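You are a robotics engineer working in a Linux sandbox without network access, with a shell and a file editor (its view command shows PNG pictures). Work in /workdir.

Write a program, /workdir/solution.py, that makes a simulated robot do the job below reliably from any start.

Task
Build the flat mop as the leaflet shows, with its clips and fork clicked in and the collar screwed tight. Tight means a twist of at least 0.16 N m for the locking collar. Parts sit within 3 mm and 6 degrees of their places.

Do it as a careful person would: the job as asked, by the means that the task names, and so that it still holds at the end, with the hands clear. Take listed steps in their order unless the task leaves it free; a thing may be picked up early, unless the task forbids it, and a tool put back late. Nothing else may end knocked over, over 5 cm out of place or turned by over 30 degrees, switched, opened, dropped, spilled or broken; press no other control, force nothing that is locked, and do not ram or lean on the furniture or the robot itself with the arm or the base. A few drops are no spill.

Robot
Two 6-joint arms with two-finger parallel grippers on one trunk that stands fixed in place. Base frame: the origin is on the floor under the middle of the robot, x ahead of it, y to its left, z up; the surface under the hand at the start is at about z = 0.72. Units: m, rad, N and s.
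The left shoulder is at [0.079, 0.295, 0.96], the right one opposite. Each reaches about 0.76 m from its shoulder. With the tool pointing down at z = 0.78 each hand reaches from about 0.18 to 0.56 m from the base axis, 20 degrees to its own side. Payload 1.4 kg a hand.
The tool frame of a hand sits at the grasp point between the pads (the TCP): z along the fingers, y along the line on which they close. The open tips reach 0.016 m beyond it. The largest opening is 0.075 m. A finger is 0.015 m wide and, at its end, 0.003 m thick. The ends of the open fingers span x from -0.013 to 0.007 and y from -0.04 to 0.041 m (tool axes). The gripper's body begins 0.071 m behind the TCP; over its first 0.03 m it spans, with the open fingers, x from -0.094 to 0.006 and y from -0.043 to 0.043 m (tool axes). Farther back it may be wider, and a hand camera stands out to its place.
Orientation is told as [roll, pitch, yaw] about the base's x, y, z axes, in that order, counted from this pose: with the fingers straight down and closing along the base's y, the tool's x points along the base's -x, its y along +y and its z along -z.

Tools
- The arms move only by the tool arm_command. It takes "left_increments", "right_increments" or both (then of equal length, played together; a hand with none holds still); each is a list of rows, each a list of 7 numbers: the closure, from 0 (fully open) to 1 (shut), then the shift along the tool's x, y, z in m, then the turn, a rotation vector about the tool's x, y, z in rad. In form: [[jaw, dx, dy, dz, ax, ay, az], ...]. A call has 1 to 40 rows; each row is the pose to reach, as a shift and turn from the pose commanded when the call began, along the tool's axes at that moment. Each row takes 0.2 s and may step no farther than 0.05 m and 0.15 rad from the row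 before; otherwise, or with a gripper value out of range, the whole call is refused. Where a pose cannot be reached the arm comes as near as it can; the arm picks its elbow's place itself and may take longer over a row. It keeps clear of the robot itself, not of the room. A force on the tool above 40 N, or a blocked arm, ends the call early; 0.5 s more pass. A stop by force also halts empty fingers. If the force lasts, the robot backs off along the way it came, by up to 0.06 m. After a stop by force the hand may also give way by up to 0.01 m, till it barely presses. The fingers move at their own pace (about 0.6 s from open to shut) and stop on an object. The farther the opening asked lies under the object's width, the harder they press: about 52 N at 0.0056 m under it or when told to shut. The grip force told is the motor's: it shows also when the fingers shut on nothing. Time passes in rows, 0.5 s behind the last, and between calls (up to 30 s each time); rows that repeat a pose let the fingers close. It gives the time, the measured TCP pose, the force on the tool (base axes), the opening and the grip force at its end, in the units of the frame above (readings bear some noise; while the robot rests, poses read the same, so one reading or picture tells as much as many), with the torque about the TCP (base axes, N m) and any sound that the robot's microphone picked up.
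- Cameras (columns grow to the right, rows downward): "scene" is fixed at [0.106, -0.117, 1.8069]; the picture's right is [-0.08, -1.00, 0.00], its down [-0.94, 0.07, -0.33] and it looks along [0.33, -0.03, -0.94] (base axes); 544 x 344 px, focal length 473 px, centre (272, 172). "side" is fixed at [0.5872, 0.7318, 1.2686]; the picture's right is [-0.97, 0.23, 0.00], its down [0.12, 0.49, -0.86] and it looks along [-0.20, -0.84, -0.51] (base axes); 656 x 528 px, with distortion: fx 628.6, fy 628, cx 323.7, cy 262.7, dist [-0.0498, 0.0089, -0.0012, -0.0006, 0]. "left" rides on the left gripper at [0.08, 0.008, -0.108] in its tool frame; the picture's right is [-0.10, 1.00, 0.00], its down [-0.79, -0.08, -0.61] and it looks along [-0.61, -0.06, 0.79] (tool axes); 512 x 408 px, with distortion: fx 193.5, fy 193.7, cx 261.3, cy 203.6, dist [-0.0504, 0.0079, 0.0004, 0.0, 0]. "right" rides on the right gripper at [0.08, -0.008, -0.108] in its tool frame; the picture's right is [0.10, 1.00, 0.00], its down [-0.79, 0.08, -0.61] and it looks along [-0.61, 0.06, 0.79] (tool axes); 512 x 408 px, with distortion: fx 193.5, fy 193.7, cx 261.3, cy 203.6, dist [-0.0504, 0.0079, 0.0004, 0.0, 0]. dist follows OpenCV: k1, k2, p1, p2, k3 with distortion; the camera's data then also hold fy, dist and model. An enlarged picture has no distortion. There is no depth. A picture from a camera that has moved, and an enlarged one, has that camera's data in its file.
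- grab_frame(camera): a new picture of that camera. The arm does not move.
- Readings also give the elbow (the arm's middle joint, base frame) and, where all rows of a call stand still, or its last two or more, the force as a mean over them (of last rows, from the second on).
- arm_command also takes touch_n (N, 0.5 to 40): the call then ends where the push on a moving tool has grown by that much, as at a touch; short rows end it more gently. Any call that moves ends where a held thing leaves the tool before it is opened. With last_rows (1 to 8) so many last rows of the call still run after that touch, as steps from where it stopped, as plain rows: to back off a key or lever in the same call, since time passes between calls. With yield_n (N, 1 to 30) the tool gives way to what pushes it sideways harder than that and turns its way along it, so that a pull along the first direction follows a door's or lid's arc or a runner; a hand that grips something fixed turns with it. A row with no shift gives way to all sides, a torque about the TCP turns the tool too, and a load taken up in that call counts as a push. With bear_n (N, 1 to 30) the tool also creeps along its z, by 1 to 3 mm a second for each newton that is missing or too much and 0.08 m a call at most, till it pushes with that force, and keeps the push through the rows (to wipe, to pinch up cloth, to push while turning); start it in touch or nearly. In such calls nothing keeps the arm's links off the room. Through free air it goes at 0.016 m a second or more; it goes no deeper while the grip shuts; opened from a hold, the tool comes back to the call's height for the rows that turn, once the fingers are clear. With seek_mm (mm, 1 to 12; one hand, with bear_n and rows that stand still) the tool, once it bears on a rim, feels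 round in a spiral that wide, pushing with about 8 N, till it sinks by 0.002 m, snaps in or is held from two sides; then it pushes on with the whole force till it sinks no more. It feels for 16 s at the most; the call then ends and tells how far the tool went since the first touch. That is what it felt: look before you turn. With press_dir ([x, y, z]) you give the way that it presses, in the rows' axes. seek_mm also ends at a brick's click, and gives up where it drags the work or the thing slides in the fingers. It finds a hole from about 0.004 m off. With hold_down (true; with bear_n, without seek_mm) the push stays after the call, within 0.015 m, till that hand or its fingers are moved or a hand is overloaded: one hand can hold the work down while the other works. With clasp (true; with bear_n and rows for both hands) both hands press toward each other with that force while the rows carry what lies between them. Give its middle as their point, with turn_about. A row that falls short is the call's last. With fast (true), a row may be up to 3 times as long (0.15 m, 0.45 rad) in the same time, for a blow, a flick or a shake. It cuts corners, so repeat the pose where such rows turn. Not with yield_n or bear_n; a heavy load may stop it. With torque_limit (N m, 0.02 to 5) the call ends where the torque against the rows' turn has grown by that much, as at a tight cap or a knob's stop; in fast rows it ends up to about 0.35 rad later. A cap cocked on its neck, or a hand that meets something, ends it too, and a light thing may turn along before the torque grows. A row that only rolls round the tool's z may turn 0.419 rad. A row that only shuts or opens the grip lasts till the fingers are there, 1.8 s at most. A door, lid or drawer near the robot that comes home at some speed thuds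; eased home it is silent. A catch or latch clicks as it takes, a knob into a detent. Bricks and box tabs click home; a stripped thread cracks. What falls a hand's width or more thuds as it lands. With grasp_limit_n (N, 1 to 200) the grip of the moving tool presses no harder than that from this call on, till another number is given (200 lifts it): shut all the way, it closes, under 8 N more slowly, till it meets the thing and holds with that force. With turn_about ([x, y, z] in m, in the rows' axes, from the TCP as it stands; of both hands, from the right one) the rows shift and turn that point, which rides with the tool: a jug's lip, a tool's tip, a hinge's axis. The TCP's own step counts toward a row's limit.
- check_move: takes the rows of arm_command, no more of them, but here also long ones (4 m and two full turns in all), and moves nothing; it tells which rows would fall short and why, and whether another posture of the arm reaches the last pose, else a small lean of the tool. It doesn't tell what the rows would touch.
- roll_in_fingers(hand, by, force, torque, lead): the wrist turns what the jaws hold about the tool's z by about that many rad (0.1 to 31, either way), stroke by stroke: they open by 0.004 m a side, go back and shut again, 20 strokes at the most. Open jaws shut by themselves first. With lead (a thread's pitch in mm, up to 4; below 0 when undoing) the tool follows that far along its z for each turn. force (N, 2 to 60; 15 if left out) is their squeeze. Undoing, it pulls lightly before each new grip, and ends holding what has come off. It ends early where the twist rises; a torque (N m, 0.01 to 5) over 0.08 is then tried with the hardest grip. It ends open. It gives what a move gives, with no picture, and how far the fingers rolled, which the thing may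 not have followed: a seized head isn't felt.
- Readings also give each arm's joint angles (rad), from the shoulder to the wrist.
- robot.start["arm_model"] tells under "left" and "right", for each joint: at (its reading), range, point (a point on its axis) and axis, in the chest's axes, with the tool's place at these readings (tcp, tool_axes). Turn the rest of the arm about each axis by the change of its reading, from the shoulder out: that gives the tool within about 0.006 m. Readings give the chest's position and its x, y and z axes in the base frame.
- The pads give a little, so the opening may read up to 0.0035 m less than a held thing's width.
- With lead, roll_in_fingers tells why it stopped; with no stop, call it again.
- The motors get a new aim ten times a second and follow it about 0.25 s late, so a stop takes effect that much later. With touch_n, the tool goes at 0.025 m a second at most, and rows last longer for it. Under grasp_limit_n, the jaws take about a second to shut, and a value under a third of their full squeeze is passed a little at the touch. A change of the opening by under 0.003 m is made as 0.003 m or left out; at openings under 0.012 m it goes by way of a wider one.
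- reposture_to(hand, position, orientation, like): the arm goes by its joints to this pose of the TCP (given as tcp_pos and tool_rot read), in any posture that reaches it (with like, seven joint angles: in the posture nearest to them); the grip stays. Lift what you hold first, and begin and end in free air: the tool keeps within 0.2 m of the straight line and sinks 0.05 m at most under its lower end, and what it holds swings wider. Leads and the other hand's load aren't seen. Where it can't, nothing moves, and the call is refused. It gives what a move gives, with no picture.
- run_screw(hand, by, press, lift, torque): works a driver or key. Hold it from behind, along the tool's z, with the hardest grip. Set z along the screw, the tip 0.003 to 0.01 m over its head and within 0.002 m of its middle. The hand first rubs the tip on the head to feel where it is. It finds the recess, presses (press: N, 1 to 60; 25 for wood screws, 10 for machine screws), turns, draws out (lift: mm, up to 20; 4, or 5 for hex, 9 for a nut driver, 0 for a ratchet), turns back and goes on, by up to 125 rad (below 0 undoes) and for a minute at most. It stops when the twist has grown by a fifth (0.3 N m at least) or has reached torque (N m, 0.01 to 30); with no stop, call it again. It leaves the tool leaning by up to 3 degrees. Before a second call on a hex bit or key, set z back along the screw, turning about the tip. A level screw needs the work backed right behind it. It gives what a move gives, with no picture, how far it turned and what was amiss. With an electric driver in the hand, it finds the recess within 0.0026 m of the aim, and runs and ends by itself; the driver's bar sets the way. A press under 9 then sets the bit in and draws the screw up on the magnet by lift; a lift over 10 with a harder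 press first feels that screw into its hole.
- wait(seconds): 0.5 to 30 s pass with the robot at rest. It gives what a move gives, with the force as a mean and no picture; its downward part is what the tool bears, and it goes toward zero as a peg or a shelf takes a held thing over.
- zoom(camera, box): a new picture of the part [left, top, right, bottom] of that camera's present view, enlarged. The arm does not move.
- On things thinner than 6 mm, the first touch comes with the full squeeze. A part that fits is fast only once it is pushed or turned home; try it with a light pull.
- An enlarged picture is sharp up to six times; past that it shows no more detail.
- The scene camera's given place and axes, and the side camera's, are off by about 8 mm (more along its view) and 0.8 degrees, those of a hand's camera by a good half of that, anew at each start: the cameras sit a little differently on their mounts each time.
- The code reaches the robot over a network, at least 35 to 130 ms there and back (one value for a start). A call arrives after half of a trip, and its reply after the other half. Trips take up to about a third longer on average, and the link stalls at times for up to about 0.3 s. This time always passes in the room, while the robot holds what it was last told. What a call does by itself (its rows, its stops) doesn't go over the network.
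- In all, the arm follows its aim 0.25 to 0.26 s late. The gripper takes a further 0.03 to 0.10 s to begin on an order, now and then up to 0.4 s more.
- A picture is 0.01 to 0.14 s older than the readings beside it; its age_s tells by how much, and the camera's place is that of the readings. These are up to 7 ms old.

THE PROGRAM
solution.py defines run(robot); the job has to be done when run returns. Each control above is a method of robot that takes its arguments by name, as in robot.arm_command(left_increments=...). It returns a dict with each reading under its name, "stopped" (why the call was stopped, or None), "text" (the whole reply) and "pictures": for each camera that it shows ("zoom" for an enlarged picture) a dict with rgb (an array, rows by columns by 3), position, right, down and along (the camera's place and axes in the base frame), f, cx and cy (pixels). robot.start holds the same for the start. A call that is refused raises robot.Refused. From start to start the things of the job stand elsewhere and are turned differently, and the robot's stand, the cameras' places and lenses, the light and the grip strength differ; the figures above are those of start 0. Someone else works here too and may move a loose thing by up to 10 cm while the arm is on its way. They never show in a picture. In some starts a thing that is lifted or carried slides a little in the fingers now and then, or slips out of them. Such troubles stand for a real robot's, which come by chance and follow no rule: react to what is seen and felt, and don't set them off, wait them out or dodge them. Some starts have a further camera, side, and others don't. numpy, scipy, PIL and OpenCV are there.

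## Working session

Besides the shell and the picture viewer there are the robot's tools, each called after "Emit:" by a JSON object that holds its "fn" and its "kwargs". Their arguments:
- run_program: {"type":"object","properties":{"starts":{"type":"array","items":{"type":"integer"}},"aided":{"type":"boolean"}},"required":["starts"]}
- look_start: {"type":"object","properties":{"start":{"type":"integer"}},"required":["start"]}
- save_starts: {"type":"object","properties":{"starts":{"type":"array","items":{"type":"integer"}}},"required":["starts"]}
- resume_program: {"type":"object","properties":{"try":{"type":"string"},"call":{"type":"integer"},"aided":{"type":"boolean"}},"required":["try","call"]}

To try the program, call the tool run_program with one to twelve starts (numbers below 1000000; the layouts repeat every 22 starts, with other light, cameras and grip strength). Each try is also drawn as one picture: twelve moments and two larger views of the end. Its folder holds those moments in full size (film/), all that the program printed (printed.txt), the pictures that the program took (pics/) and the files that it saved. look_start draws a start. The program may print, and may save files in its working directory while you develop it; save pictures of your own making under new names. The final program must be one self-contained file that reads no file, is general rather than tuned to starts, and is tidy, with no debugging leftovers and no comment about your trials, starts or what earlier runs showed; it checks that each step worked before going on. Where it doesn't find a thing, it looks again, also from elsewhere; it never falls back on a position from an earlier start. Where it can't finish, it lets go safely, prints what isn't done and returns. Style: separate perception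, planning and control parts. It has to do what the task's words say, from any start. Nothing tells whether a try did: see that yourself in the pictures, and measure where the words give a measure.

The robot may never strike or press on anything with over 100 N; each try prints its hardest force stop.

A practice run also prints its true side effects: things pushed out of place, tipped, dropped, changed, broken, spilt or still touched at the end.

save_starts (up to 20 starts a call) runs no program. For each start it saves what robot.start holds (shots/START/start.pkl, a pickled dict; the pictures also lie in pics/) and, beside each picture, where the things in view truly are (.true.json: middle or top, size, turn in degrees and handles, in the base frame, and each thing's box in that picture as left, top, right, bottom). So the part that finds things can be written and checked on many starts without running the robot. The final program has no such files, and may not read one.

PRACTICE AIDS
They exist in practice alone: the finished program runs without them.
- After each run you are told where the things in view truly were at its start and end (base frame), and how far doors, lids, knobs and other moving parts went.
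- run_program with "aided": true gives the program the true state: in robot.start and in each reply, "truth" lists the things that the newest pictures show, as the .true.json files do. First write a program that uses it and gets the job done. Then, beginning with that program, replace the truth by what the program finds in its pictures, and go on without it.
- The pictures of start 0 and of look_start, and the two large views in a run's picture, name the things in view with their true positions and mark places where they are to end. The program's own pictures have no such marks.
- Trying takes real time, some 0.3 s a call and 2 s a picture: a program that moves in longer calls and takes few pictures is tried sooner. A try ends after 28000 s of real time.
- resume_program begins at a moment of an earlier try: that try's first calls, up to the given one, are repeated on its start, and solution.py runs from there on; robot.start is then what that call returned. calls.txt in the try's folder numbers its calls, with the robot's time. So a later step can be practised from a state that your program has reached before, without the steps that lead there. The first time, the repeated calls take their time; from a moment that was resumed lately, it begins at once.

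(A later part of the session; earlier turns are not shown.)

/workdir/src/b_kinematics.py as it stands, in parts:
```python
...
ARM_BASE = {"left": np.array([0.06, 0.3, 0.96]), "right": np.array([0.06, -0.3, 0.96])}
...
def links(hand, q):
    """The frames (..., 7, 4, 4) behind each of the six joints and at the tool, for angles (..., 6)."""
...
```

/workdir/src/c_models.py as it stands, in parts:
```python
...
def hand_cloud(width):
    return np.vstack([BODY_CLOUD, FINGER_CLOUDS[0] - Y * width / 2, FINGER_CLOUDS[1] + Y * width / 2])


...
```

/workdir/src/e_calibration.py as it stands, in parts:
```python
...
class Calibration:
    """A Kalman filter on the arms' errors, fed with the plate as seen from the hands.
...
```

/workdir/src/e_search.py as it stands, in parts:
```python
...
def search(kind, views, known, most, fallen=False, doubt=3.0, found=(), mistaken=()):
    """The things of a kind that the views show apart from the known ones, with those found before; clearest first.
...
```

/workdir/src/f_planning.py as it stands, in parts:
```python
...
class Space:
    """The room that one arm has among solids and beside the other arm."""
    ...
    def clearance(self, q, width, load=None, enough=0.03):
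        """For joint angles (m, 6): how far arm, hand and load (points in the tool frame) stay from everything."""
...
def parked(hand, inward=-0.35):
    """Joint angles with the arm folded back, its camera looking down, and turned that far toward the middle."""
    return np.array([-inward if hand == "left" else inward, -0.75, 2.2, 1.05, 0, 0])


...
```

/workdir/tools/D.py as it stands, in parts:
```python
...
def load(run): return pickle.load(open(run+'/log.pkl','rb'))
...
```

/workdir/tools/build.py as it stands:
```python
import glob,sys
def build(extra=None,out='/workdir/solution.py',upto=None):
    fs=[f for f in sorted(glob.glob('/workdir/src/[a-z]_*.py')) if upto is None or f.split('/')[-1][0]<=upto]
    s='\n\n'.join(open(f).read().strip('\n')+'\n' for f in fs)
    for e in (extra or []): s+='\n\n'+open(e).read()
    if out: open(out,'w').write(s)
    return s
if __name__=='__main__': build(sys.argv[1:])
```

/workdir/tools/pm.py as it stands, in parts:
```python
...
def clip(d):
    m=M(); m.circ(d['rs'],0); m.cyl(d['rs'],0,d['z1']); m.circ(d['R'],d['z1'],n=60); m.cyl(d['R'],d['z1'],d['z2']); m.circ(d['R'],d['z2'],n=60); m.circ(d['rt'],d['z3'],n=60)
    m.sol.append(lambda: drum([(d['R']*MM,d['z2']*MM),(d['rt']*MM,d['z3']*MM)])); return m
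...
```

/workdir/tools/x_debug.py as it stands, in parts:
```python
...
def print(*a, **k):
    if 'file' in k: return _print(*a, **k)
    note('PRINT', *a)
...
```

```bash
cd /workdir; sed -n 170,200p src/c_models.py; cat > /tmp/an.py <<'EOF'
from D import *
import pickle,re
d=pickle.load(open('runs/105_start200/checks.pkl','rb'))
free,blk=[],[]
for qs,t in d:
    m=re.search(r'short: row (\d+)',t)
    if m:
        n=int(m[1]); free+=list(qs[:n-1])
        if "meet the robot" in t: blk.append(qs[n-1])
    else: free+=list(qs)
free,blk=np.array(free),np.array(blk)
print(len(free),len(blk))
sp=Space('left',Calibration(),[],parked('right'))
def feats(q):
    fr=links('left',q); T=fr[:,6]; loc=hand_cloud(0.075)
    P=loc@T[:,:3,:3].transpose(0,2,1)+T[:,None,:3,3]
    b=ARM_BASE['left']
    # axis segment z .875..0.96
    z=np.clip(P[...,2],0.8,0.96); d0=np.sqrt((P[...,0]-b[0])**2+(P[...,1]-b[1])**2+(P[...,2]-z)**2)
    a=fr[:,1,:3,3]; e=fr[:,2,:3,3]; u=(e-a)
    s=np.clip(((P-a[:,None])*u[:,None]).sum(-1)/(u*u).sum(-1)[:,None],0,1)
    d1=np.linalg.norm(P-a[:,None]-s[...,None]*u[:,None],axis=-1)
    i=d1.argmin(1)
    return sp.clearance(q,0.075,enough=0.1),d0.min(1),d1.min(1),s[np.arange(len(q)),i],loc[i],P[np.arange(len(q)),d0.argmin(1)]
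F=feats(free);B=feats(blk)
np.set_printoptions(precision=3,suppress=True,linewidth=200)
o=np.argsort(-B[0])
for k in o: print(blk[k].round(2), 'cl %.3f base %.3f upper %.3f s %.2f'%(B[0][k],B[1][k],B[2][k],B[3][k]),B[4][k],B[5][k])
print('free base',np.sort(F[1])[[0,5,20,50,100,300]]); print('free upper',np.sort(F[2])[[0,5,20,50,100,300]]); print('free cl',np.sort(F[0])[[0,5,20,50,100,300]])
for nm,q in (('park',parked('left')),('over',parked('left',.3)),('stuck',np.array([-0.13,-0.93,2.67,0.45,-0.05,-0.11]))):
    print(nm,[x[0] for x in feats(q[None])])
EOF
tools/py /tmp/an.py
```

```text
    paper, picture = sheet(PLAIN, (-108, 312), (0, 310), 0), sheet(TEAL, (-86, 86), (14, 80), 1)
    return picture + Shape([prop], [PLAIN], paper.edges, paper.skin[::12])


FINGER_TIP = mm((5.8, 16, 2.8), (-5.3, 16, 1.7), (-21.5, -3, 3.8), (5.7, -3, 6.3))
FINGER_MIDDLE = mm((5.7, -3, 6.3), (-21.5, -3, 3.8), (-43, -30, 15), (6, -30, 17))
FINGER_ROOT = mm((6, -30, 17), (-43, -30, 15), (-94, -55, 22), (-94, -66, 22), (7, -66, 22), (7, -55, 22))
FINGERS = [[Solid([(x, side * y, z) for x, z, thickness in profile for y in (0, thickness)])
            for profile in (FINGER_TIP, FINGER_MIDDLE, FINGER_ROOT)] for side in (-1, 1)]
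FINGER_REACH, WIDEST, FINGER_GAP = mm(16, 75, 20)
PADS, CAMERA = mm((0, 0, 11), (80, 0, -108))
HAND_BODY = [mm_box((-94, 6), (-43, 43), (-87, -58)), mm_box((-94, -70), (-20, 20), (-110, -87)),
             mm_drum((30, -190), (30, -87), frame=shift(mm(-44, 0, 0)), count=12),
             mm_box((-14, 78), (-12, 12), (-130, -114)),
             mm_box((-16, 16), (-23, 23), (-14, 14)).moved(pose(rot(-Y * 37 * DEG), mm(91, 0, -121)))]
FINGER_CLOUDS = [np.vstack([solid.cloud(9 * MM) for solid in finger]) for finger in FINGERS]
BODY_CLOUD = np.vstack([solid.cloud(14 * MM) for solid in HAND_BODY])


def finger_solids(width):
    return [solid.moved(shift(Y * side * width / 2)) for side, finger in zip((-1, 1), FINGERS) for solid in finger]


def hand_cloud(width):
    return np.vstack([BODY_CLOUD, FINGER_CLOUDS[0] - Y * width / 2, FINGER_CLOUDS[1] + Y * width / 2])


def fingertips_shape(width):
    shape = body(DARK, finger_solids(width)[::3], 0, 1.2 * MM)
    shape.edges = shape.edges[shape.edges[:, 2] > FINGER_TIP[:, 1].min() + 0.5 * MM]
    return shape
6921 84
[-0.02 -0.98  2.5   0.76  0.16 -0.26] cl 0.094 base 0.045 upper 0.035 s 0.03 [ 0.112  0.023 -0.123] [0.086 0.275 0.987]
[ 0.19 -0.98  2.39  1.1  -0.22  0.03] cl 0.089 base 0.047 upper 0.023 s 0.25 [ 0.112 -0.023 -0.123] [0.065 0.297 1.007]
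[ 0.17 -0.9   2.39  1.04  0.19  0.17] cl 0.089 base 0.051 upper 0.026 s 0.22 [ 0.112 -0.023 -0.123] [0.071 0.307 1.01 ]
[ 0.54 -1.04  2.5   0.72 -0.45 -0.21] cl 0.089 base 0.044 upper 0.030 s 0.00 [ 0.112  0.023 -0.123] [0.085 0.326 0.984]
[-0.25 -0.93  2.44  0.97  0.43  0.31] cl 0.088 base 0.039 upper 0.021 s 0.14 [ 0.112 -0.023 -0.123] [0.064 0.304 0.999]
[ 0.36 -0.91  2.39  1.05 -0.02  0.05] cl 0.087 base 0.051 upper 0.027 s 0.21 [ 0.109 -0.009 -0.119] [0.067 0.304 1.011]
[-0.1  -0.93  2.39  1.1   0.31  0.01] cl 0.087 base 0.049 upper 0.025 s 0.25 [ 0.112  0.011 -0.122] [0.069 0.302 1.008]
[-0.21 -0.8   2.47  0.8   0.35 -0.05] cl 0.081 base 0.041 upper 0.027 s 0.04 [ 0.112  0.023 -0.123] [0.091 0.293 0.987]
[ 0.02 -0.75  2.4   0.96  0.44  0.14] cl 0.078 base 0.053 upper 0.036 s 0.12 [ 0.112  0.011 -0.122] [0.083 0.311 1.007]
[ 0.07 -0.86  2.39  1.09  0.22 -0.02] cl 0.076 base 0.050 upper 0.024 s 0.25 [ 0.112  0.011 -0.122] [0.071 0.306 1.009]
[ 0.15 -0.61  2.48  0.77  0.33  0.03] cl 0.076 base 0.048 upper 0.031 s 0.01 [ 0.112  0.011 -0.122] [0.103 0.308 0.981]
[ 0.3  -0.64  2.49  0.76  0.44 -0.1 ] cl 0.071 base 0.045 upper 0.029 s 0.03 [ 0.112  0.023 -0.123] [0.099 0.3   0.981]
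[-0.16 -0.81  2.4   1.14 -0.14 -0.31] cl 0.067 base 0.052 upper 0.027 s 0.28 [ 0.112  0.023 -0.123] [0.062 0.288 1.011]
[ 0.39 -0.77  2.38  1.12  0.18 -0.08] cl 0.065 base 0.055 upper 0.023 s 0.28 [ 0.112  0.023 -0.123] [0.069 0.303 1.014]
[-0.01 -0.77  2.55  0.74 -0.29 -0.47] cl 0.063 base 0.056 upper 0.043 s 0.00 [ 0.112  0.023 -0.123] [0.102 0.264 0.965]
[ 0.02 -0.67  2.39  1.01  0.29  0.06] cl 0.063 base 0.057 upper 0.031 s 0.18 [ 0.112  0.011 -0.122] [0.087 0.302 1.01 ]
[ 0.04 -0.73  2.45  0.89 -0.2  -0.27] cl 0.061 base 0.042 upper 0.027 s 0.10 [ 0.112  0.023 -0.123] [0.081 0.29  0.996]
[ 0.26 -0.76  2.4   1.15  0.11  0.12] cl 0.060 base 0.057 upper 0.021 s 0.30 [ 0.112 -0.023 -0.123] [0.066 0.288 1.016]
[ 0.15 -0.48  2.5   0.71 -0.3  -0.13] cl 0.060 base 0.052 upper 0.033 s 0.00 [ 0.112  0.011 -0.122] [0.105 0.322 0.973]
[-0.14 -0.5   2.4   1.   -0.42 -0.19] cl 0.058 base 0.057 upper 0.029 s 0.17 [ 0.112  0.011 -0.122] [0.098 0.293 1.002]
[ 0.07 -0.72  2.4   1.11 -0.23 -0.34] cl 0.057 base 0.051 upper 0.028 s 0.24 [ 0.112  0.023 -0.123] [0.075 0.292 1.008]
[ 0.05 -0.41  2.39  0.96  0.19  0.05] cl 0.055 base 0.062 upper 0.036 s 0.15 [ 0.112  0.011 -0.122] [0.106 0.308 1.   ]
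[-0.3  -1.08  2.55  1.26 -0.49  0.62] cl 0.053 base 0.045 upper 0.037 s 0.00 [-0.007 -0.059 -0.06 ] [0.092 0.323 0.982]
[-0.09 -0.71  2.44  0.99 -0.11 -0.33] cl 0.052 base 0.049 upper 0.032 s 0.17 [ 0.112  0.023 -0.123] [0.089 0.281 0.995]
[ 0.38 -0.74  2.43  1.16  0.    0.24] cl 0.049 base 0.053 upper 0.020 s 0.30 [ 0.112 -0.023 -0.123] [0.054 0.309 1.012]
[-0.   -0.49  2.41  0.96  0.27 -0.13] cl 0.049 base 0.057 upper 0.029 s 0.17 [ 0.112  0.023 -0.123] [0.083 0.29  1.012]
[ 0.3  -0.71  2.43  1.04  0.23 -0.22] cl 0.047 base 0.053 upper 0.029 s 0.23 [ 0.112  0.023 -0.123] [0.085 0.283 1.004]
[ 0.24 -0.69  2.42  1.06  0.17 -0.19] cl 0.046 base 0.051 upper 0.024 s 0.24 [ 0.112  0.023 -0.123] [0.081 0.29  1.006]
[ 0.47 -0.74  2.5   1.27 -0.51  0.33] cl 0.045 base 0.054 upper 0.036 s 0.00 [ 0.007 -0.059 -0.055] [0.094 0.339 0.972]
[ 0.01 -0.29  2.6   0.56  0.09 -0.31] cl 0.044 base 0.055 upper 0.044 s 0.00 [ 0.112  0.023 -0.123] [0.107 0.271 0.94 ]
[-0.34 -0.52  2.41  0.94  0.19  0.12] cl 0.042 base 0.056 upper 0.033 s 0.15 [ 0.112 -0.023 -0.123] [0.091 0.289 1.005]
[ 0.04 -0.27  2.52  1.31  0.63 -1.33] cl 0.041 base 0.055 upper 0.039 s 0.00 [-0.094  0.059 -0.066] [0.114 0.287 0.942]
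[-0.83 -0.6   2.4   1.14 -0.07  0.16] cl 0.041 base 0.056 upper 0.019 s 0.29 [ 0.112 -0.023 -0.123] [0.071 0.293 1.015]
[ 0.41 -0.51  2.36  1.17  0.34  0.27] cl 0.039 base 0.066 upper 0.023 s 0.30 [ 0.112 -0.023 -0.123] [0.082 0.3   1.023]
[ 0.22 -0.56  2.39  1.09  0.18 -0.14] cl 0.038 base 0.058 upper 0.024 s 0.26 [ 0.112  0.023 -0.123] [0.085 0.297 1.012]
[-0.34 -0.49  2.39  1.19  0.43 -0.1 ] cl 0.038 base 0.070 upper 0.022 s 0.33 [ 0.112  0.023 -0.123] [0.066 0.277 1.026]
[-0.04 -0.54  2.39  1.16  0.24 -0.13] cl 0.037 base 0.062 upper 0.021 s 0.31 [ 0.112  0.023 -0.123] [0.074 0.288 1.019]
[ 0.55 -0.56  2.41  1.49 -0.44 -1.02] cl 0.036 base 0.055 upper 0.045 s 0.04 [ 0.006  0.037 -0.03 ] [0.064 0.353 0.973]
[-0.14 -0.49  2.37  1.18 -0.12 -0.08] cl 0.036 base 0.069 upper 0.023 s 0.31 [ 0.112  0.011 -0.122] [0.079 0.271 1.02 ]
[-0.23 -0.3   2.48  0.76  0.34  0.15] cl 0.036 base 0.050 upper 0.032 s 0.03 [ 0.112 -0.023 -0.123] [0.101 0.276 0.976]
[-0.14 -0.49  2.39  1.16 -0.06 -0.14] cl 0.034 base 0.063 upper 0.021 s 0.31 [ 0.112  0.023 -0.123] [0.08  0.305 1.02 ]
[-0.9  -0.28  2.68  1.35 -0.88  0.79] cl 0.033 base 0.047 upper 0.049 s 0.00 [-0.076 -0.042 -0.087] [0.105 0.289 0.915]
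[ 0.14 -0.55  2.41  1.12  0.21 -0.16] cl 0.033 base 0.057 upper 0.022 s 0.28 [ 0.112  0.023 -0.123] [0.079 0.289 1.013]
[ 0.39 -0.75  2.54  1.01 -0.36 -0.66] cl 0.033 base 0.051 upper 0.042 s 0.00 [ 0.095  0.023 -0.1  ] [0.103 0.275 0.967]
[ 0.23 -0.6   2.43  1.16 -0.4  -0.56] cl 0.033 base 0.049 upper 0.032 s 0.13 [ 0.095  0.023 -0.1  ] [0.082 0.28  0.999]
[ 0.48 -0.5   2.4   1.12  0.1  -0.15] cl 0.031 base 0.058 upper 0.021 s 0.28 [ 0.112  0.023 -0.123] [0.082 0.306 1.014]
[ 0.43 -0.28  2.59  1.25  0.58 -0.77] cl 0.029 base 0.056 upper 0.042 s 0.00 [-0.022  0.059 -0.065] [0.115 0.289 0.957]
[-0.04 -0.46  2.4   1.07 -0.02 -0.25] cl 0.027 base 0.057 upper 0.027 s 0.24 [ 0.112  0.023 -0.123] [0.091 0.288 1.006]
[-0.5  -0.91  2.56  1.12 -0.16  0.59] cl 0.026 base 0.056 upper 0.037 s 0.00 [ 0.007 -0.059 -0.066] [0.106 0.269 0.97 ]
[-0.55 -0.04  2.5   1.38 -0.43  0.79] cl 0.025 base 0.051 upper 0.035 s 0.00 [-0.033 -0.059 -0.054] [0.111 0.297 0.945]
[ 0.22 -0.78  2.62  1.1   0.5  -0.73] cl 0.024 base 0.059 upper 0.046 s 0.00 [ 0.007  0.059 -0.066] [0.112 0.272 0.962]
[-0.8  -0.36  2.47  1.11 -0.61 -0.81] cl 0.023 base 0.053 upper 0.039 s 0.00 [ 0.095  0.023 -0.1  ] [0.066 0.248 0.965]
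[-0.3  -0.26  2.65  1.31 -0.77  0.61] cl 0.022 base 0.053 upper 0.046 s 0.00 [-0.022 -0.059 -0.065] [0.101 0.334 0.958]
[-0.07 -0.47  2.43  1.04  0.31 -0.21] cl 0.022 base 0.059 upper 0.030 s 0.23 [ 0.112  0.023 -0.123] [0.087 0.272 1.003]
[-0.12 -0.84  2.6   1.14 -0.3  -0.78] cl 0.017 base 0.055 upper 0.042 s 0.00 [ 0.007  0.059 -0.066] [0.105 0.331 0.968]
[ 0.51 -0.5   2.53  1.2   0.33 -0.55] cl 0.017 base 0.051 upper 0.032 s 0.00 [ 0.007  0.059 -0.055] [0.11  0.312 0.957]
[-0.47 -0.93  2.62  1.04 -0.07  0.88] cl 0.015 base 0.057 upper 0.037 s 0.00 [ 0.007 -0.059 -0.066] [0.114 0.282 0.958]
[-0.35 -0.35  2.48  1.22  0.17 -0.48] cl 0.015 base 0.057 upper 0.041 s 0.00 [ 0.007  0.059 -0.055] [0.115 0.283 0.936]
[-0.15 -0.24  2.38  1.18  0.11 -0.15] cl 0.012 base 0.070 upper 0.021 s 0.32 [ 0.112  0.023 -0.123] [0.091 0.29  1.022]
[ 0.08 -0.3   2.52  1.2  -0.35  0.49] cl 0.011 base 0.052 upper 0.034 s 0.00 [ 0.007 -0.059 -0.055] [0.11  0.316 0.952]
[ 0.51 -0.28  2.4   1.17 -0.16 -0.33] cl 0.008 base 0.064 upper 0.027 s 0.19 [ 0.095  0.023 -0.1  ] [0.091 0.303 1.016]
[-0.59 -0.66  2.56  1.25  0.55  1.  ] cl 0.007 base 0.056 upper 0.046 s 0.00 [ 0.007 -0.037 -0.066] [0.102 0.338 0.96 ]
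[ 0.51 -0.75  2.6   1.19 -0.41 -0.93] cl 0.004 base 0.048 upper 0.037 s 0.00 [ 0.006  0.041 -0.073] [0.07  0.346 0.969]
[-0.36 -0.04  2.53  1.18 -0.72 -1.11] cl 0.003 base 0.053 upper 0.050 s 0.00 [ 0.095  0.023 -0.1  ] [0.076 0.249 0.936]
[ 0.53 -0.63  2.89  1.01  0.96 -1.14] cl -0.001 base 0.053 upper 0.037 s 0.00 [-0.044  0.029 -0.141] [0.11  0.281 0.88 ]
[-0.63 -0.54  2.57  1.06  0.14 -0.79] cl -0.001 base 0.061 upper 0.041 s 0.00 [ 0.007  0.059 -0.066] [0.104 0.258 0.953]
[-0.72 -0.1   2.45  0.65  0.54 -0.06] cl -0.004 base 0.071 upper 0.051 s 0.00 [ 0.112  0.023 -0.123] [0.105 0.245 0.955]
[-0.08 -0.14  2.59  0.85 -0.43  0.35] cl -0.014 base 0.059 upper 0.043 s 0.16 [ 0.087 -0.023 -0.142] [0.089 0.347 0.983]
[-0.99  0.11  2.34  0.48  0.09 -0.56] cl -0.016 base 0.150 upper 0.135 s 0.00 [ 0.112  0.023 -0.123] [0.078 0.151 0.932]
[-0.8  -0.01  2.57  0.47  0.88 -1.21] cl -0.017 base 0.170 upper 0.148 s 0.31 [ 0.087  0.023 -0.142] [0.091 0.133 0.927]
[-0.91 -0.21  2.73  0.37 -0.41 -0.59] cl -0.018 base 0.069 upper 0.080 s 0.00 [ 0.087  0.023 -0.142] [0.057 0.231 0.881]
[-0.77 -0.02  2.65  0.06  0.59 -0.55] cl -0.019 base 0.117 upper 0.106 s 0.00 [ 0.087  0.023 -0.142] [0.072 0.184 0.909]
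[ 0.5  -0.15  2.48  0.93 -0.08  0.68] cl -0.019 base 0.099 upper 0.088 s 0.00 [ 0.007 -0.059 -0.066] [0.079 0.396 0.978]
[-0.78 -0.37  2.76  0.71 -0.68 -1.12] cl -0.022 base 0.080 upper 0.083 s 0.00 [ 0.006  0.043 -0.087] [0.071 0.22  0.867]
[-0.82 -0.15  2.68  0.14  0.71 -1.12] cl -0.022 base 0.153 upper 0.136 s 0.10 [ 0.087  0.023 -0.142] [0.065 0.153 1.   ]
[ 0.32 -0.22  2.56  1.08 -0.04  0.41] cl -0.023 base 0.052 upper 0.036 s 0.19 [ 0.088 -0.023 -0.12 ] [0.111 0.306 0.861]
[ 0.56 -0.64  2.74  0.91 -0.39  0.68] cl -0.024 base 0.057 upper 0.051 s 0.00 [ 0.006 -0.043 -0.087] [0.09  0.349 0.92 ]
[-1.06  0.07  2.58 -0.38  0.61 -0.52] cl -0.025 base 0.185 upper 0.178 s 0.00 [ 0.087  0.023 -0.142] [0.079 0.116 0.874]
[0.58 0.05 2.58 0.19 0.51 0.67] cl -0.025 base 0.131 upper 0.144 s 0.00 [ 0.087 -0.023 -0.142] [0.136 0.407 0.853]
[-1.07 -0.34  2.91 -0.34  0.57 -0.8 ] cl -0.026 base 0.120 upper 0.114 s 0.00 [ 0.087  0.023 -0.142] [0.035 0.182 0.918]
[ 0.55 -0.03  2.77  0.16 -0.19  0.02] cl -0.028 base 0.041 upper 0.077 s 0.00 [ 0.087  0.023 -0.142] [0.099 0.311 0.867]
[-0.3   0.07  2.78 -0.    0.17  0.5 ] cl -0.035 base 0.077 upper 0.114 s 0.00 [ 0.087 -0.023 -0.142] [0.133 0.326 0.842]
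[-0.22 -0.21  2.8   0.36  0.85  0.48] cl -0.036 base 0.027 upper 0.066 s 0.00 [ 0.087 -0.023 -0.142] [0.086 0.296 0.874]
[ 0.66 -0.5   2.9   0.15  0.61  0.81] cl -0.036 base 0.106 upper 0.095 s 0.00 [-0.023 -0.021 -0.19 ] [0.102 0.397 0.877]
free base [0.031 0.04  0.045 0.048 0.053 0.061]
free upper [0.02  0.024 0.028 0.031 0.035 0.041]
free cl [-0.038 -0.027 -0.017 -0.007  0.001  0.023]
park [np.float64(0.1), np.float64(0.0970728194382216), np.float64(0.06671479702484698), np.float64(0.2557138747182862), array([ 0.112,  0.011, -0.122]), array([0.087, 0.3  , 1.053])]
over [np.float64(0.1), np.float64(0.0970728194382216), np.float64(0.06671479702484703), np.float64(0.2557138747182861), array([ 0.112,  0.011, -0.122]), array([0.082, 0.284, 1.053])]
stuck [np.float64(0.06108138833893584), np.float64(0.06392183552233911), np.float64(0.044114517261008165), np.float64(0.0), array([ 0.094,  0.021, -0.136]), array([0.124, 0.299, 0.962])]
```

```bash
cd /workdir; ls runs/103_start200 | head; sed -n 935,950p runs/103_start200/calls.txt | cut -c1-300; cat tools/mk.sh tools/mkm.sh; ls runs/103_start200/*.pkl 2>/dev/null | head -3; ls runs | tail -30; grep -n "clearance" src/*.py | cut -c1-170
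```

```text
calls.txt
film
film.png
pics
printed.txt
solution.py
935 1521.9 s arm_command
936 1523.2 s arm_command
937 1524.6 s arm_command
938 1526.0 s arm_command
939 1527.3 s arm_command
940 1529.3 s arm_command
941 1530.7 s arm_command
942 1532.4 s arm_command
943 1535.0 s arm_command
944 1539.1 s arm_command
945 1539.9 s arm_command
946 1540.7 s arm_command
947 1541.5 s arm_command
948 1542.3 s arm_command
949 1543.1 s arm_command
950 1543.9 s arm_command
#!/bin/bash
# tools/mk.sh [checkpoint]  -> debug build
cd /workdir
cat > tools/x_full.py <<F
@guarded
def run(robot):
    w = restore(robot, '/workdir/runs/$1') if robot.start['time'] > 1 else Builder(robot)
    ${2:-w.build()}
    verdict(w)
F
python tools/build.py tools/x_debug.py tools/x_full.py
cd /tmp && python -c "
import sys; sys.path.insert(0,'/workdir'); import solution"
#!/bin/bash
# tools/mkm.sh 'stmt' RUN/ck_NNN.pkl ...  -> debug build that picks the checkpoint by the robot's time
cd /workdir; stmt="$1"; shift
python - "$stmt" "$@" <<'P'
import sys
d={}
for c in sys.argv[2:]:
    run,n=c.split('/')[0],int(c[-7:-4])
    t=[float(l.split()[1]) for l in open(f'/workdir/runs/{run}/calls.txt') if l.split()[0]==str(n)][0]; d[t]=c
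open('tools/x_full.py','w').write(f'''@guarded
def run(robot):
    d = {d!r}
    w = restore(robot, '/workdir/runs/' + d[min(d, key=lambda t: abs(t - robot.start['time']))])
    {sys.argv[1]}
    verdict(w)
''')
print(d)
P
python tools/build.py tools/x_debug.py tools/x_full.py
098_start173
098_start32
099_start173
100_start187
100_start188
100_start189
100_start190
100_start191
100_start192
100_start193
100_start194
100_start195
100_start196
100_start197
100_start198
101_start189
103_start181
103_start182
103_start183
103_start184
103_start185
103_start189
103_start199
103_start200
103_start201
103_start202
103_start203
103_start204
104_start200
105_start200
src/f_planning.py:39:    def clearance(self, q, width, load=None, enough=0.03):
src/f_planning.py:57:    def clearance_at(self, poses, width, load=None):
src/f_planning.py:58:        """The clearance at tool poses (..., 4, 4)."""
src/f_planning.py:60:        return self.clearance(q.reshape(-1, 6), width, load).reshape(q.shape[:-1])
src/f_planning.py:64:        return self.calibration.posture(self.hand, tool)[1] > 0 and self.clearance_at(tool, width) > -3 * MM
src/f_planning.py:73:        allowed = np.minimum(self.clearance(ends, width, load), margin) - 2 * MM
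src/f_planning.py:92:            return self.clearance(q, width, load) > np.minimum(needed, margin)
src/f_planning.py:142:            found += list(inverse(space.hand, poses[space.clearance_at(poses, width) >= 0.03])[0])
src/f_planning.py:155:    return poses[np.where(space.clearance_at(poses, load.width, load.cloud) > 5 * MM, cost, np.inf).argmin()]
src/g_transfer.py:114:        clear = np.minimum(space.clearance_at(np.linspace(there, shut, 3), width),
src/g_transfer.py:115:                           space.clearance_at(np.linspace(there, opened, 3), width + FINGER_GAP)).min(axis=0)
src/g_transfer.py:239:        if space.clearance_at(poses, visit.grasp.width).min() > 4 * MM:
src/g_transfer.py:255:                clear = np.minimum(space.clearance_at(poses, COLLAR_WIDTH + FINGER_GAP),
src/g_transfer.py:256:                                   space.clearance_at(poses @ shift(-0.04 * Z), COLLAR_WIDTH + FINGER_GAP))
```

```bash
cd /workdir; sed -n 60,266p src/g_transfer.py; cat src/k_screw.py
```

```text
        places += itertools.product(spots[:5], kind.rests[2:])
    poses = [shift((*spot[:2], 0)) @ turn(Z * yaw) @ rest for spot, rest in places
             for yaw in np.arange(0, max(kind.period if rest[2, 2] > 0.99 else 6.28, 0.1), 30 * DEG)]
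    if kind is TUBE:
        solids = world.obstacles(without) + FURNITURE[:1]
        poses = [T for T in poses if all(solid.distance(apply(T, kind.cloud)).min() > 0.02 for solid in solids)]
    if kind is COLLAR:
        poses.append(world.stand.pose @ shift(STAND_HEIGHT * Z))
    return [Station(T, 0.02 * Z, cost=5.0 * (kind is TUBE)) for T in poses]


class Transfer:
    """Finds the cheapest chain of grasps over stations to a seat. Collisions are checked only where it matters."""

    def __init__(self, kind, stations, spaces, grasps):
        self.stations, self.spaces, self.grasps = stations, spaces, grasps
        self.parts = np.array([station.pose for station in stations])[:, None] @ kind.twins
        self.holds = np.array([grasp.tool for grasp in grasps])
        self.final = np.array([station.final for station in stations])
        self.outs = np.array([station.out for station in stations])
        self.cost = np.full((len(spaces), *self.parts.shape[:2], len(grasps)), np.inf)
        self.checked = np.zeros(self.cost.shape, bool)
        heights = (np.einsum("vi,gij->vgj", part[:, 2], self.holds) for part in self.parts)
        index = np.nonzero([(z[..., 2] < 0.2) & ((z[..., :3] @ HAND_OUTLINE.T).min(-1) + z[..., 3] > TABLE_Z)
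                            for z in heights])
        tools = self.parts[index[:2]] @ self.holds[index[2]]
        tilt, sight = np.arccos(np.clip(-tools[:, 2, 2], -1, 1)), np.arccos(-tools[:, 2, :3] @ unit(PADS - CAMERA))
        awkward = (tilt**2 + 0.6 * ramp(sight, 50 * DEG, 90 * DEG)) * (1 + self.final[index[0]])
        if kind in BLIND_SIGHTS:
            awkward += 4 * self.final[index[0]] * ramp(sight, *BLIND_SIGHTS[kind])
        if kind in (SOCKET, TUBE):
            awkward += 4 * (self.parts[index[0], 0, 2, 2] < 0.7) * ramp(sight, *END_ON_SIGHT)
        awkward += np.array([grasp.cost for grasp in grasps])[index[2]] / 2
        awkward += np.array([station.cost for station in stations])[index[0]]
        for cost, space in zip(self.cost, spaces):
            cost[index] = awkward + space.strain(self.ways(tools, self.outs[index[0]])).max(axis=1) * 0.6

    @staticmethod
    def ways(tools, outs):
        """For tool poses at stations (n, 4, 4): these, and the ends of the ways with the part and without it."""
        poses = np.repeat(tools[:, None], 3, axis=1)
        poses[:, 1, :3, 3] += outs
        poses[:, 2, :3, 3] -= STAND_OFF * tools[:, :3, 2]
        return poses

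    def check(self, h, s, g, rank):
        """Adds the collisions to the costs of a hand's most promising visits at a station, among grasps like g."""
        width, space = self.grasps[g].width, self.spaces[h]
        unlike = np.array([grasp.width != width for grasp in self.grasps])
        rank = np.where(self.checked[h, s] | unlike, np.inf, self.cost[h, s] + rank)
        rank[:, g] -= 0.3
        order = np.argsort(rank, axis=None)[:8]
        v, g = np.unravel_index(order[np.isfinite(rank.ravel()[order])], rank.shape)
        there, shut, opened = self.ways(self.parts[s, v] @ self.holds[g], self.outs[s]).swapaxes(0, 1)
        clear = np.minimum(space.clearance_at(np.linspace(there, shut, 3), width),
                           space.clearance_at(np.linspace(there, opened, 3), width + FINGER_GAP)).min(axis=0)
        self.cost[h, s, v, g] += np.where(clear > 0.5 * MM, ramp(clear, 5 * MM, 0), np.inf)
        self.checked[h, s, v, g] = True

    def cheapest_chain(self, starts, held):
        """The visits (hand, station, grasp, what each grasp costs at its other end) by the present costs; or None."""
        visits = self.cost.min(axis=2)
        value = np.where(self.final, 0, np.inf)
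        for _ in range(4):
            carried = (visits + value[:, None]).min(axis=1)
            value = np.where(self.final, 0, REGRASP_COST + (visits + carried[:, None]).min(axis=(0, 2)))
        carried = (visits + value[:, None]).min(axis=1)
        chain, s, grip = [], value[:starts].argmin(), held
        if not np.isfinite(carried[held] if held else value[s]):
            return None
        while not chain or not self.final[s]:
            if grip is None:
                grip = np.unravel_index((visits[:, s] + carried).argmin(), carried.shape)
                chain.append((grip[0], s, grip[1], carried[grip[0]]))
            (h, g), grip = grip, None
            taken = visits[h, s] if chain else np.where(np.arange(len(self.grasps)) == g, 0, np.inf)
            s = (visits[h, :, g] + value).argmin()
            chain.append((h, s, g, taken))
        return chain

    def twin(self, h, s, g):
        """The index of the part's best turn for a hand, a station and a grasp."""
        return self.cost[h, s, :, g].argmin()

    def solve(self, starts=1, held=None):
        """The visits from taking the part at one of the first stations, or from holding it as (hand, grasp)."""
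        for _ in range(max(400, len(self.grasps))):
            chain = self.cheapest_chain(starts, held)
            if chain is None:
                break
            unchecked = [(h, s, g, rank) for h, s, g, rank in chain if not self.checked[h, s, self.twin(h, s, g), g]]
            if not unchecked:
                return [Visit(self.spaces[h].hand, self.stations[s], self.parts[s, self.twin(h, s, g)], self.grasps[g])
                        for h, s, g, _ in chain]
            for entry in unchecked:
                self.check(*entry)
        raise Trouble("no way to the seat was found")


def spaces_for(world, without=None):
    return [Space(hand, world.calibration, world.obstacles(without), parked(other_hand(hand))) for hand in HANDS]


def goals(world, step, kind, T, without=None):
    """The stations for a part that has the pose T. Without a step, any place where it stands as usual will do."""
    relays = relay_stations(world, kind, without, fallen=T[2, 2] < (-0.3 if kind is FORK else 0.7))
    if step:
        return seat_stations(world, step) + relays
    return [replace(station, final=abs(station.pose[2, 2] - kind.rests[0][2, 2]) < 0.1) for station in relays]


def plan_pick(world, step, thing):
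    """The visit that takes a loose part on its way to a step's seat, or aside.

    A part that was measured a little too low has the room round it that it would have on its support.
    Where there is no other way, the fingers come crooked to a part with flat sides, which turns as they close,
    and the hand's tilt is chosen in finer steps for a part at the end of its reach.
    """
    sunk = TABLE_Z + floor_at([world.stand], thing.middle) - thing.hull.low[2]
    rise = shift(sunk * (0 < sunk < 5 * MM) * Z)
    kind, T = thing.kind, rise @ thing.pose
    starts = [Station(T, thing.out)]
    if kind in (FORK, PIN) and thing.hull.low[2] < TABLE_Z + 4 * MM:
        pivot = apply(T @ kind.grasps[0].tool, PADS)
        starts += [Station(turn(Z * a * DEG, pivot) @ T, thing.out, cost=2 + abs(a) / 10)
                   for a in (-33, -22, -11, 11, 22, 33)]
    stations = starts + goals(world, step, kind, T, thing if step else None)
    far = all(np.hypot(*(thing.middle - base)[:2]) > FAR_OUT for base in ARM_BASE.values())
    for splits in (1, 4) if far else (1,):
        tilts = [turn(Y * k * PINCH_STEP / splits, PADS) for k in range(splits)]
        grasps = [replace(grasp, tool=grasp.tool @ tilt) for grasp in kind.grasps for tilt in tilts]
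        with suppress(Trouble):
            visit = Transfer(kind, stations, spaces_for(world, thing), grasps).solve(len(starts))[0]
            return replace(visit, pose=inv(rise) @ visit.pose)
    raise Trouble(f"no hand can take the {kind.name}")


def plan_place(world, step, load):
    """The visit that puts a held part into a step's seat, or down on the way there, or aside.

    If there is no such way, the part is set down leaning, as little as will do.
    """
    for goal, lean in [(step, 0), (None, 0)] + [(None, side * lean) for lean in LEANS for side in (1, -1)]:
        grasps = [Grasp(inv(turn(Y * lean, PADS) @ load.pose), load.width)] + load.kind.grasps
        with suppress(Trouble):
            transfer = Transfer(load.kind, goals(world, goal, load.kind, load.lay), spaces_for(world), grasps)
            visit = transfer.solve(held=(HANDS.index(load.hand), 0))[0]
            T = visit.tool @ load.pose
            rise = np.subtract(*(apply(A, load.kind.hull.corners)[:, 2].min() for A in (visit.pose, T)))
            return Visit(load.hand, visit.station, shift(rise * Z) @ T, load.grasp)
    raise Trouble(f"there is no place for the {load.kind.name}")


def plan_clearing(world, step, thing):
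    """The loose neighbour that keeps the hands from a part."""
    others = [other for other in world.loose if other is not thing and other.kind is not TUBE]
    for other in sorted(others, key=lambda other: np.linalg.norm(other.middle - thing.middle))[:3]:
        cleared = copy(world)
        cleared.loose = [kept for kept in world.loose if kept is not other]
        with suppress(Trouble):
            plan_pick(cleared, step, thing)
            return other
    raise Trouble(f"no hand can take the {thing.kind.name}")


def plan_press(world, step, seat):
    """The visit in which fingertips push a part into its seat with the least give in the arm."""
    part, choices = world.plate @ seat, []
    way = part[:3, :3] @ step.way
    for space in spaces_for(world):
        for T in part @ step.kind.twins:
            tools = T @ np.array([press.tool for press in step.presses])
            strains = space.strain(tools) + space.strain(shift(-0.03 * way) @ tools)
            for press, tool, strain in zip(step.presses, tools, strains):
                if strain < np.inf:
                    lead = give(space.hand, inverse(space.hand, tool)[0], apply(tool, FINGER_REACH * Z), -20 * Z)
                    choices.append((10 * np.abs(lead).max() + 0.3 * strain, space, Visit(space.hand, None, T, press)))
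    for _, space, visit in sorted(choices, key=lambda choice: choice[0]):
        poses = np.array([shift(-back * way) @ visit.tool for back in mm(7, 30)])
        if space.clearance_at(poses, visit.grasp.width).min() > 4 * MM:
            return visit
    raise Trouble(f"no hand can push on the {step.kind.name}")


def plan_orbit(world, collar):
    """The hand and its poses, in the collar's frame, for the longest clockwise stroke round the tube."""
    yaws, best = np.arange(360, 0, -6) * DEG, (0, None, None)
    for space in spaces_for(world):
        for tilt in np.r_[-80:-40:5, 45:81:5] * DEG:
            R = spins(Z, yaws) @ rot(-Y * tilt) @ TOOL_DOWN
            local = transforms(R, COLLAR_GRIP * Z - R @ PADS)
            strain = space.strain(collar @ local)
            free = strain < 0.8
            if free.sum() > best[0]:
                poses = collar @ local[free]
                clear = np.minimum(space.clearance_at(poses, COLLAR_WIDTH + FINGER_GAP),
                                   space.clearance_at(poses @ shift(-0.04 * Z), COLLAR_WIDTH + FINGER_GAP))
                free[free] = clear > 6 * MM
                smooth = np.abs(np.diff(inverse(space.hand, collar @ local)[0], axis=0, append=0)).max(axis=1) < 0.3
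                smooth[-1] = True
                for start in np.flatnonzero(free):
                    count = np.argmin(np.r_[np.roll(free & np.roll(smooth, 1), -start)[:25], False])
                    if count > best[0]:
                        best = count, space.hand, np.roll(local, -start, axis=0)[:count]
    if best[0] < 4:
        raise Trouble("no hand can turn the collar")
    return best[1:]
# =============================================================================
# Control: screwing the collar tight
# =============================================================================

SCREW_PRESS, MOST_TURNS = 5.0, 6
USUAL_FRICTION, TWIST_RISING, TWIST_ENOUGH, TWIST_AIM = 0.1, 0.09, 0.185, 0.215


class Screwing:
    """Strokes of one hand round the tube. The first is made in the air, to learn what the aims must lead by.

    The torque read during the free strokes is the joints' friction; what comes on top of it is the collar's twist.
    """

    def __init__(self, worker):
        self.worker, self.world = worker, worker.world
        self.collar = COLLAR_SEAT @ shift(5 * MM * Z)
        hand, self.orbit = plan_orbit(self.world, self.world.plate @ self.collar)
        self.arm, self.leads, self.friction = worker.arms[hand], [], []
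        self.approach = None

    def sight(self):
        """The tool's poses along the stroke, after a look at the plate."""
        self.world.calibration.loosen_plate(2 * MM)
        return sight_plate(self.worker.cameras, self.world, self.arm.hand, 0.01) @ self.collar @ self.orbit

    def rehearse(self):
        arm, tools = self.arm, self.world.plate @ self.collar @ self.orbit
        self.worker.park(other_hand(arm.hand))
        arm.open_to(COLLAR_WIDTH + FINGER_GAP + 8 * MM)
        self.worker.go(arm.hand, tools[0] @ shift(-0.04 * Z))
        tools = self.sight()
        arm.slide(tools[0], 0.006)
        self.approach = Approach(arm, tools[0], tools[1, :3, 3] - tools[0, :3, 3])
        self.approach.settle(tools[0], 1 * MM)
        self.leads = [self.approach.leads[-1]]
        for tool in tools[1:]:
            aim = arm.posture(tool) + np.mean(self.leads[-2:], axis=0)
            arm.play([forward(arm.hand, aim)] * 3)
            self.leads.append(aim - arm.posture())
        sight_plate(self.worker.cameras, self.world, arm.hand, 0.01)
        self.turn_back(tools)

    def turn_back(self, tools):
        self.arm.follow([self.arm.posture(tool) for tool in (*tools[::-4], tools[0])])

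    def stroke(self):
        """Grips the collar, turns it as far as the hand can and lets it go; gives its twist if it has got tight."""
        arm, link, tools = self.arm, self.worker.link, self.sight()
        self.approach.settle(tools[0], 0.8 * MM)
        centre, marks = apply(tools[0], PADS), np.arange(len(tools))
        aims = np.array([q + lead + give(arm.hand, q, centre, -SCREW_PRESS * Z)
                         for q, lead in zip(map(arm.posture, tools), self.leads)])
        friction = np.mean(self.friction or [np.full(len(marks), USUAL_FRICTION)], axis=0)
        friction = np.convolve(np.pad(friction, 2, "edge"), np.ones(5) / 5, "valid")
        torques, twists, at = [], [0.0], 0.0
        try:
            arm.open_to(0)
            if abs(arm.width + 1.5 * MM - COLLAR_WIDTH) > 3 * MM:
                raise Trouble("the fingers missed the collar")
            self.refasten()
            arm.follow([aims[0]], 0.3, leaning=True)
            latched = link.latched
            while at < marks[-1] - 0.01 and np.mean(twists[-3:]) < TWIST_AIM and link.latched >= latched:
                at = min(at + (1 / 3 if max(twists[-2:]) > TWIST_RISING or at < 0.9 else 1), marks[-1])
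                aim = forward(arm.hand, [np.interp(at, marks, column) for column in aims.T])
                through = arm.play([aim] * 4, leaning=True)
                arm.lead = self.leads[round(at)]
                lever = np.cross(arm.tool[:3, 3] - centre, arm.read("wrist_force"))
                torques.append((at, arm.read("torque")[2] + lever[2]))
                twists.append(torques[-1][1] - np.interp(at, marks, friction))
                _turned(self, at, torques[-1][1], twists[-1], centre)
                if not through:
                    break
            twist = max(twists[-3:]) if link.latched < latched else np.mean(twists[-3:])
            self.refasten()
        finally:
            arm.relax()
            arm.open_to(COLLAR_WIDTH + FINGER_GAP)
        if not self.friction or max(np.convolve(twists, np.ones(3) / 3)) < TWIST_RISING:
            self.friction.append(np.interp(marks, *np.transpose(torques)))
        self.turn_back(tools[:int(at) + 1])
        return twist if twist >= TWIST_ENOUGH else None

    def refasten(self):
        """If the fork has been heard to come loose, presses it back in through the gripped collar."""
        if not self.worker.link.latched:
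            self.arm.relax()
            self.worker.bear(self.arm, PADS, (8, 14, 18, 22))

    def run(self):
        """Turns the collar till it is tight."""
        self.rehearse()
        try:
            for _ in range(int(MOST_TURNS * 60 / (len(self.orbit) - 1)) + 1):
                twist = self.stroke()
                if twist:
                    print(f"The collar has taken a twist of {twist:.2f} N m.")
                    return
            raise Trouble("the collar does not get tight")
        finally:
            self.arm.slide(self.arm.tool @ shift(-0.045 * Z), 0.006)
```

```bash
cd /workdir; cat src/l_main.py; cat runs/103_start200/printed.txt | head -60; ls tools
```

```text
def note(*a): pass
# =============================================================================
# Control: the whole job
# =============================================================================

MOST_TROUBLES = 10
MISHAPS = Trouble, ValueError, LookupError


class Builder(Fitter):
    """Works through the leaflet's steps, and takes up again what went wrong."""

    def __init__(self, robot):
        super().__init__(robot)
        self.awake = self.tight = self.done = False

    def missing(self):
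        """The kinds of the parts that should lie loose."""
        kinds = [step.kind for step in STEPS[len(self.world.built):]]
        if self.load:
            kinds.remove(self.load.kind)
        return kinds

    @staticmethod
    def purpose(step, kind, T):
        """The step, if a part that lies so is to be taken for it. A socket that has fallen is first stood up."""
        return step if kind is step.kind and (kind is not SOCKET or T[2, 2] > 0.9) else None

    def choose(self, step):
        """The visit that takes the next part for a step, or else one that is in its way; and that part."""
        world = self.world
        things = sorted((thing for thing in world.loose if thing.kind is step.kind), key=lambda thing: -thing.score)
        if not things:
            raise Trouble(f"no {step.kind.name} is in sight")
        fallen = step.kind is not FORK and things[0].pose[2, 2] < 0.7
        for closely, thing in itertools.product((False, True)[int(fallen):], things):
            if closely:
                self.examine(thing)
            if self.purpose(step, SOCKET, thing.pose):
                self.orient(thing)
            with suppress(Trouble):
                return plan_pick(world, self.purpose(step, thing.kind, thing.pose), thing), thing
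        other = plan_clearing(world, self.purpose(step, things[0].kind, things[0].pose), things[0])
        return plan_pick(world, None, other), other

    def bring(self, step):
        """Brings a part to its seat, with as many new grips as that needs."""
        for _ in range(12):
            if self.load is None and not self.pick(*self.choose(step)):
                continue
            visit = plan_place(self.world, self.purpose(step, self.load.kind, self.load.lay), self.load)
            if visit.station.seat is not None:
                checkpoint(self, "holding")
                self.insert(step, visit)
                return self.secure(visit.hand)
            self.put_down(visit)
        raise Trouble(f"the {step.kind.name} does not get to its seat")

    def proceed(self):
        """Does the next thing that is due."""
        if not self.awake:
            self.wake()
            self.awake = True
            self.survey(self.missing())
        elif self.last and not self.last.secured:
            self.secure()
        elif len(self.world.built) < len(STEPS):
            checkpoint(self, f"step {len(self.world.built)}")
            self.bring(STEPS[len(self.world.built)])
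        elif not self.tight:
            checkpoint(self, "screw")
            Screwing(self).run()
            self.tight = True
        else:
            self.review()
            self.park(*HANDS)
            self.done = True
            print("Done." if self.link.latched else "Not done: click the fork in")

    def review(self):
        """Makes sure that the collar has gone down its thread, and makes good what screwing it has worked loose."""
        off = self.inspect(STEP_OF[COLLAR], COLLAR_SEAT)
        if off is None or off[2, 3] > 3.5 * MM:
            self.tight = False
            raise Trouble("the collar is not down")
        checkpoint(self, "review")
        self.refasten()
        self.dress_pin()

    def recover(self):
        """Looks at everything anew. A part that keeps giving trouble is put down, to be taken afresh.

        If that is the pin, the socket may be at fault and is fitted anew.
        """
        if not self.holds():
            self.load = None
        if not self.awake:
            return
        self.survey(self.missing(), fallen=True)
        if self.last and self.last.step.kind is SOCKET:
            self.last.secured = False
        if self.load:
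            self.load.troubles += 1
            kind = self.load.kind
            if self.load.troubles > (3 if kind is TUBE else 1):
                self.put_down(plan_place(self.world, None, self.load))
                if kind is PIN and self.world.built[-1][0] is SOCKET:
                    self.unfit(STEP_OF[SOCKET], np.eye(4))

    def build(self):
        troubles, troubled = [], False
        while not self.done:
            try:
                if troubled:
                    self.recover()
                troubled = False
                self.proceed()
            except MISHAPS as trouble:
                print(f"Trouble: {trouble}.")
                note("TROUBLE", trouble, "" if isinstance(trouble, Trouble) else traceback.format_exc()[-900:])
                checkpoint(self, "trouble")
                troubled = True
                troubles.append(len(self.world.built))
                if troubles.count(troubles[-1]) >= MOST_TROUBLES:
                    return self.give_up()

    def give_up(self):
        """Puts down what a hand holds, parks the arms and tells what is not done."""
        for anywhere in (True, True, False):
            with suppress(*MISHAPS):
                if self.holds():
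                    load = self.load
                    back = Visit(load.hand, Station(load.lay, 0.06 * Z), load.lay, load.grasp)
                    self.put_down(plan_place(self.world, None, load) if anywhere else back)
        for hand in HANDS:
            with suppress(*MISHAPS):
                self.park(hand)
        fitted = len(self.world.built) - bool(self.last and not self.last.secured)
        left = [f"fit the {step.kind.name}" for step in STEPS[fitted:]]
        print("Not done:", ", ".join(left + ["tighten the collar"] * (not self.tight) + ["set the pin square"]))


def run(robot):
    Builder(robot).build()
The clip has clicked in.
The clip has clicked in.
The clip has clicked in.
The clip has clicked in.
The fork has clicked in.
The socket is on.
The pin is on.
The tube is on.
The collar is on.
The collar has taken a twist of 0.26 N m.
Trouble: the left arm does not get there.
Trouble: the left arm does not get there.
Trouble: the left arm does not get there.
Trouble: the left arm does not get there.
Trouble: the left arm does not get there.
Trouble: the left arm does not get there.
Trouble: the left arm does not get there.
Trouble: the left arm does not get there.
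Trouble: the left arm does not get there.
Trouble: the left arm does not get there.
Not done: set the pin square
D.py
S.py
build.py
dims.py
ed.py
feeds.py
final.py
kin.py
lab.py
lay.py
lg.sh
lint.py
mk.sh
mkm.sh
mont.py
p1.py
p2.py
p3.py
pin.sh
pl.sh
pm.py
py
reach.py
s1.py
s2.py
s3.py
s4.py
s5.py
s6.py
show.py
t_.py
tr.sh
x_collect.py
x_debug.py
x_drop.py
x_e1.py
x_exp.py
x_far.py
x_full.py
x_lev.py
x_map.py
x_pin.py
x_trace.py
x_w.py
```

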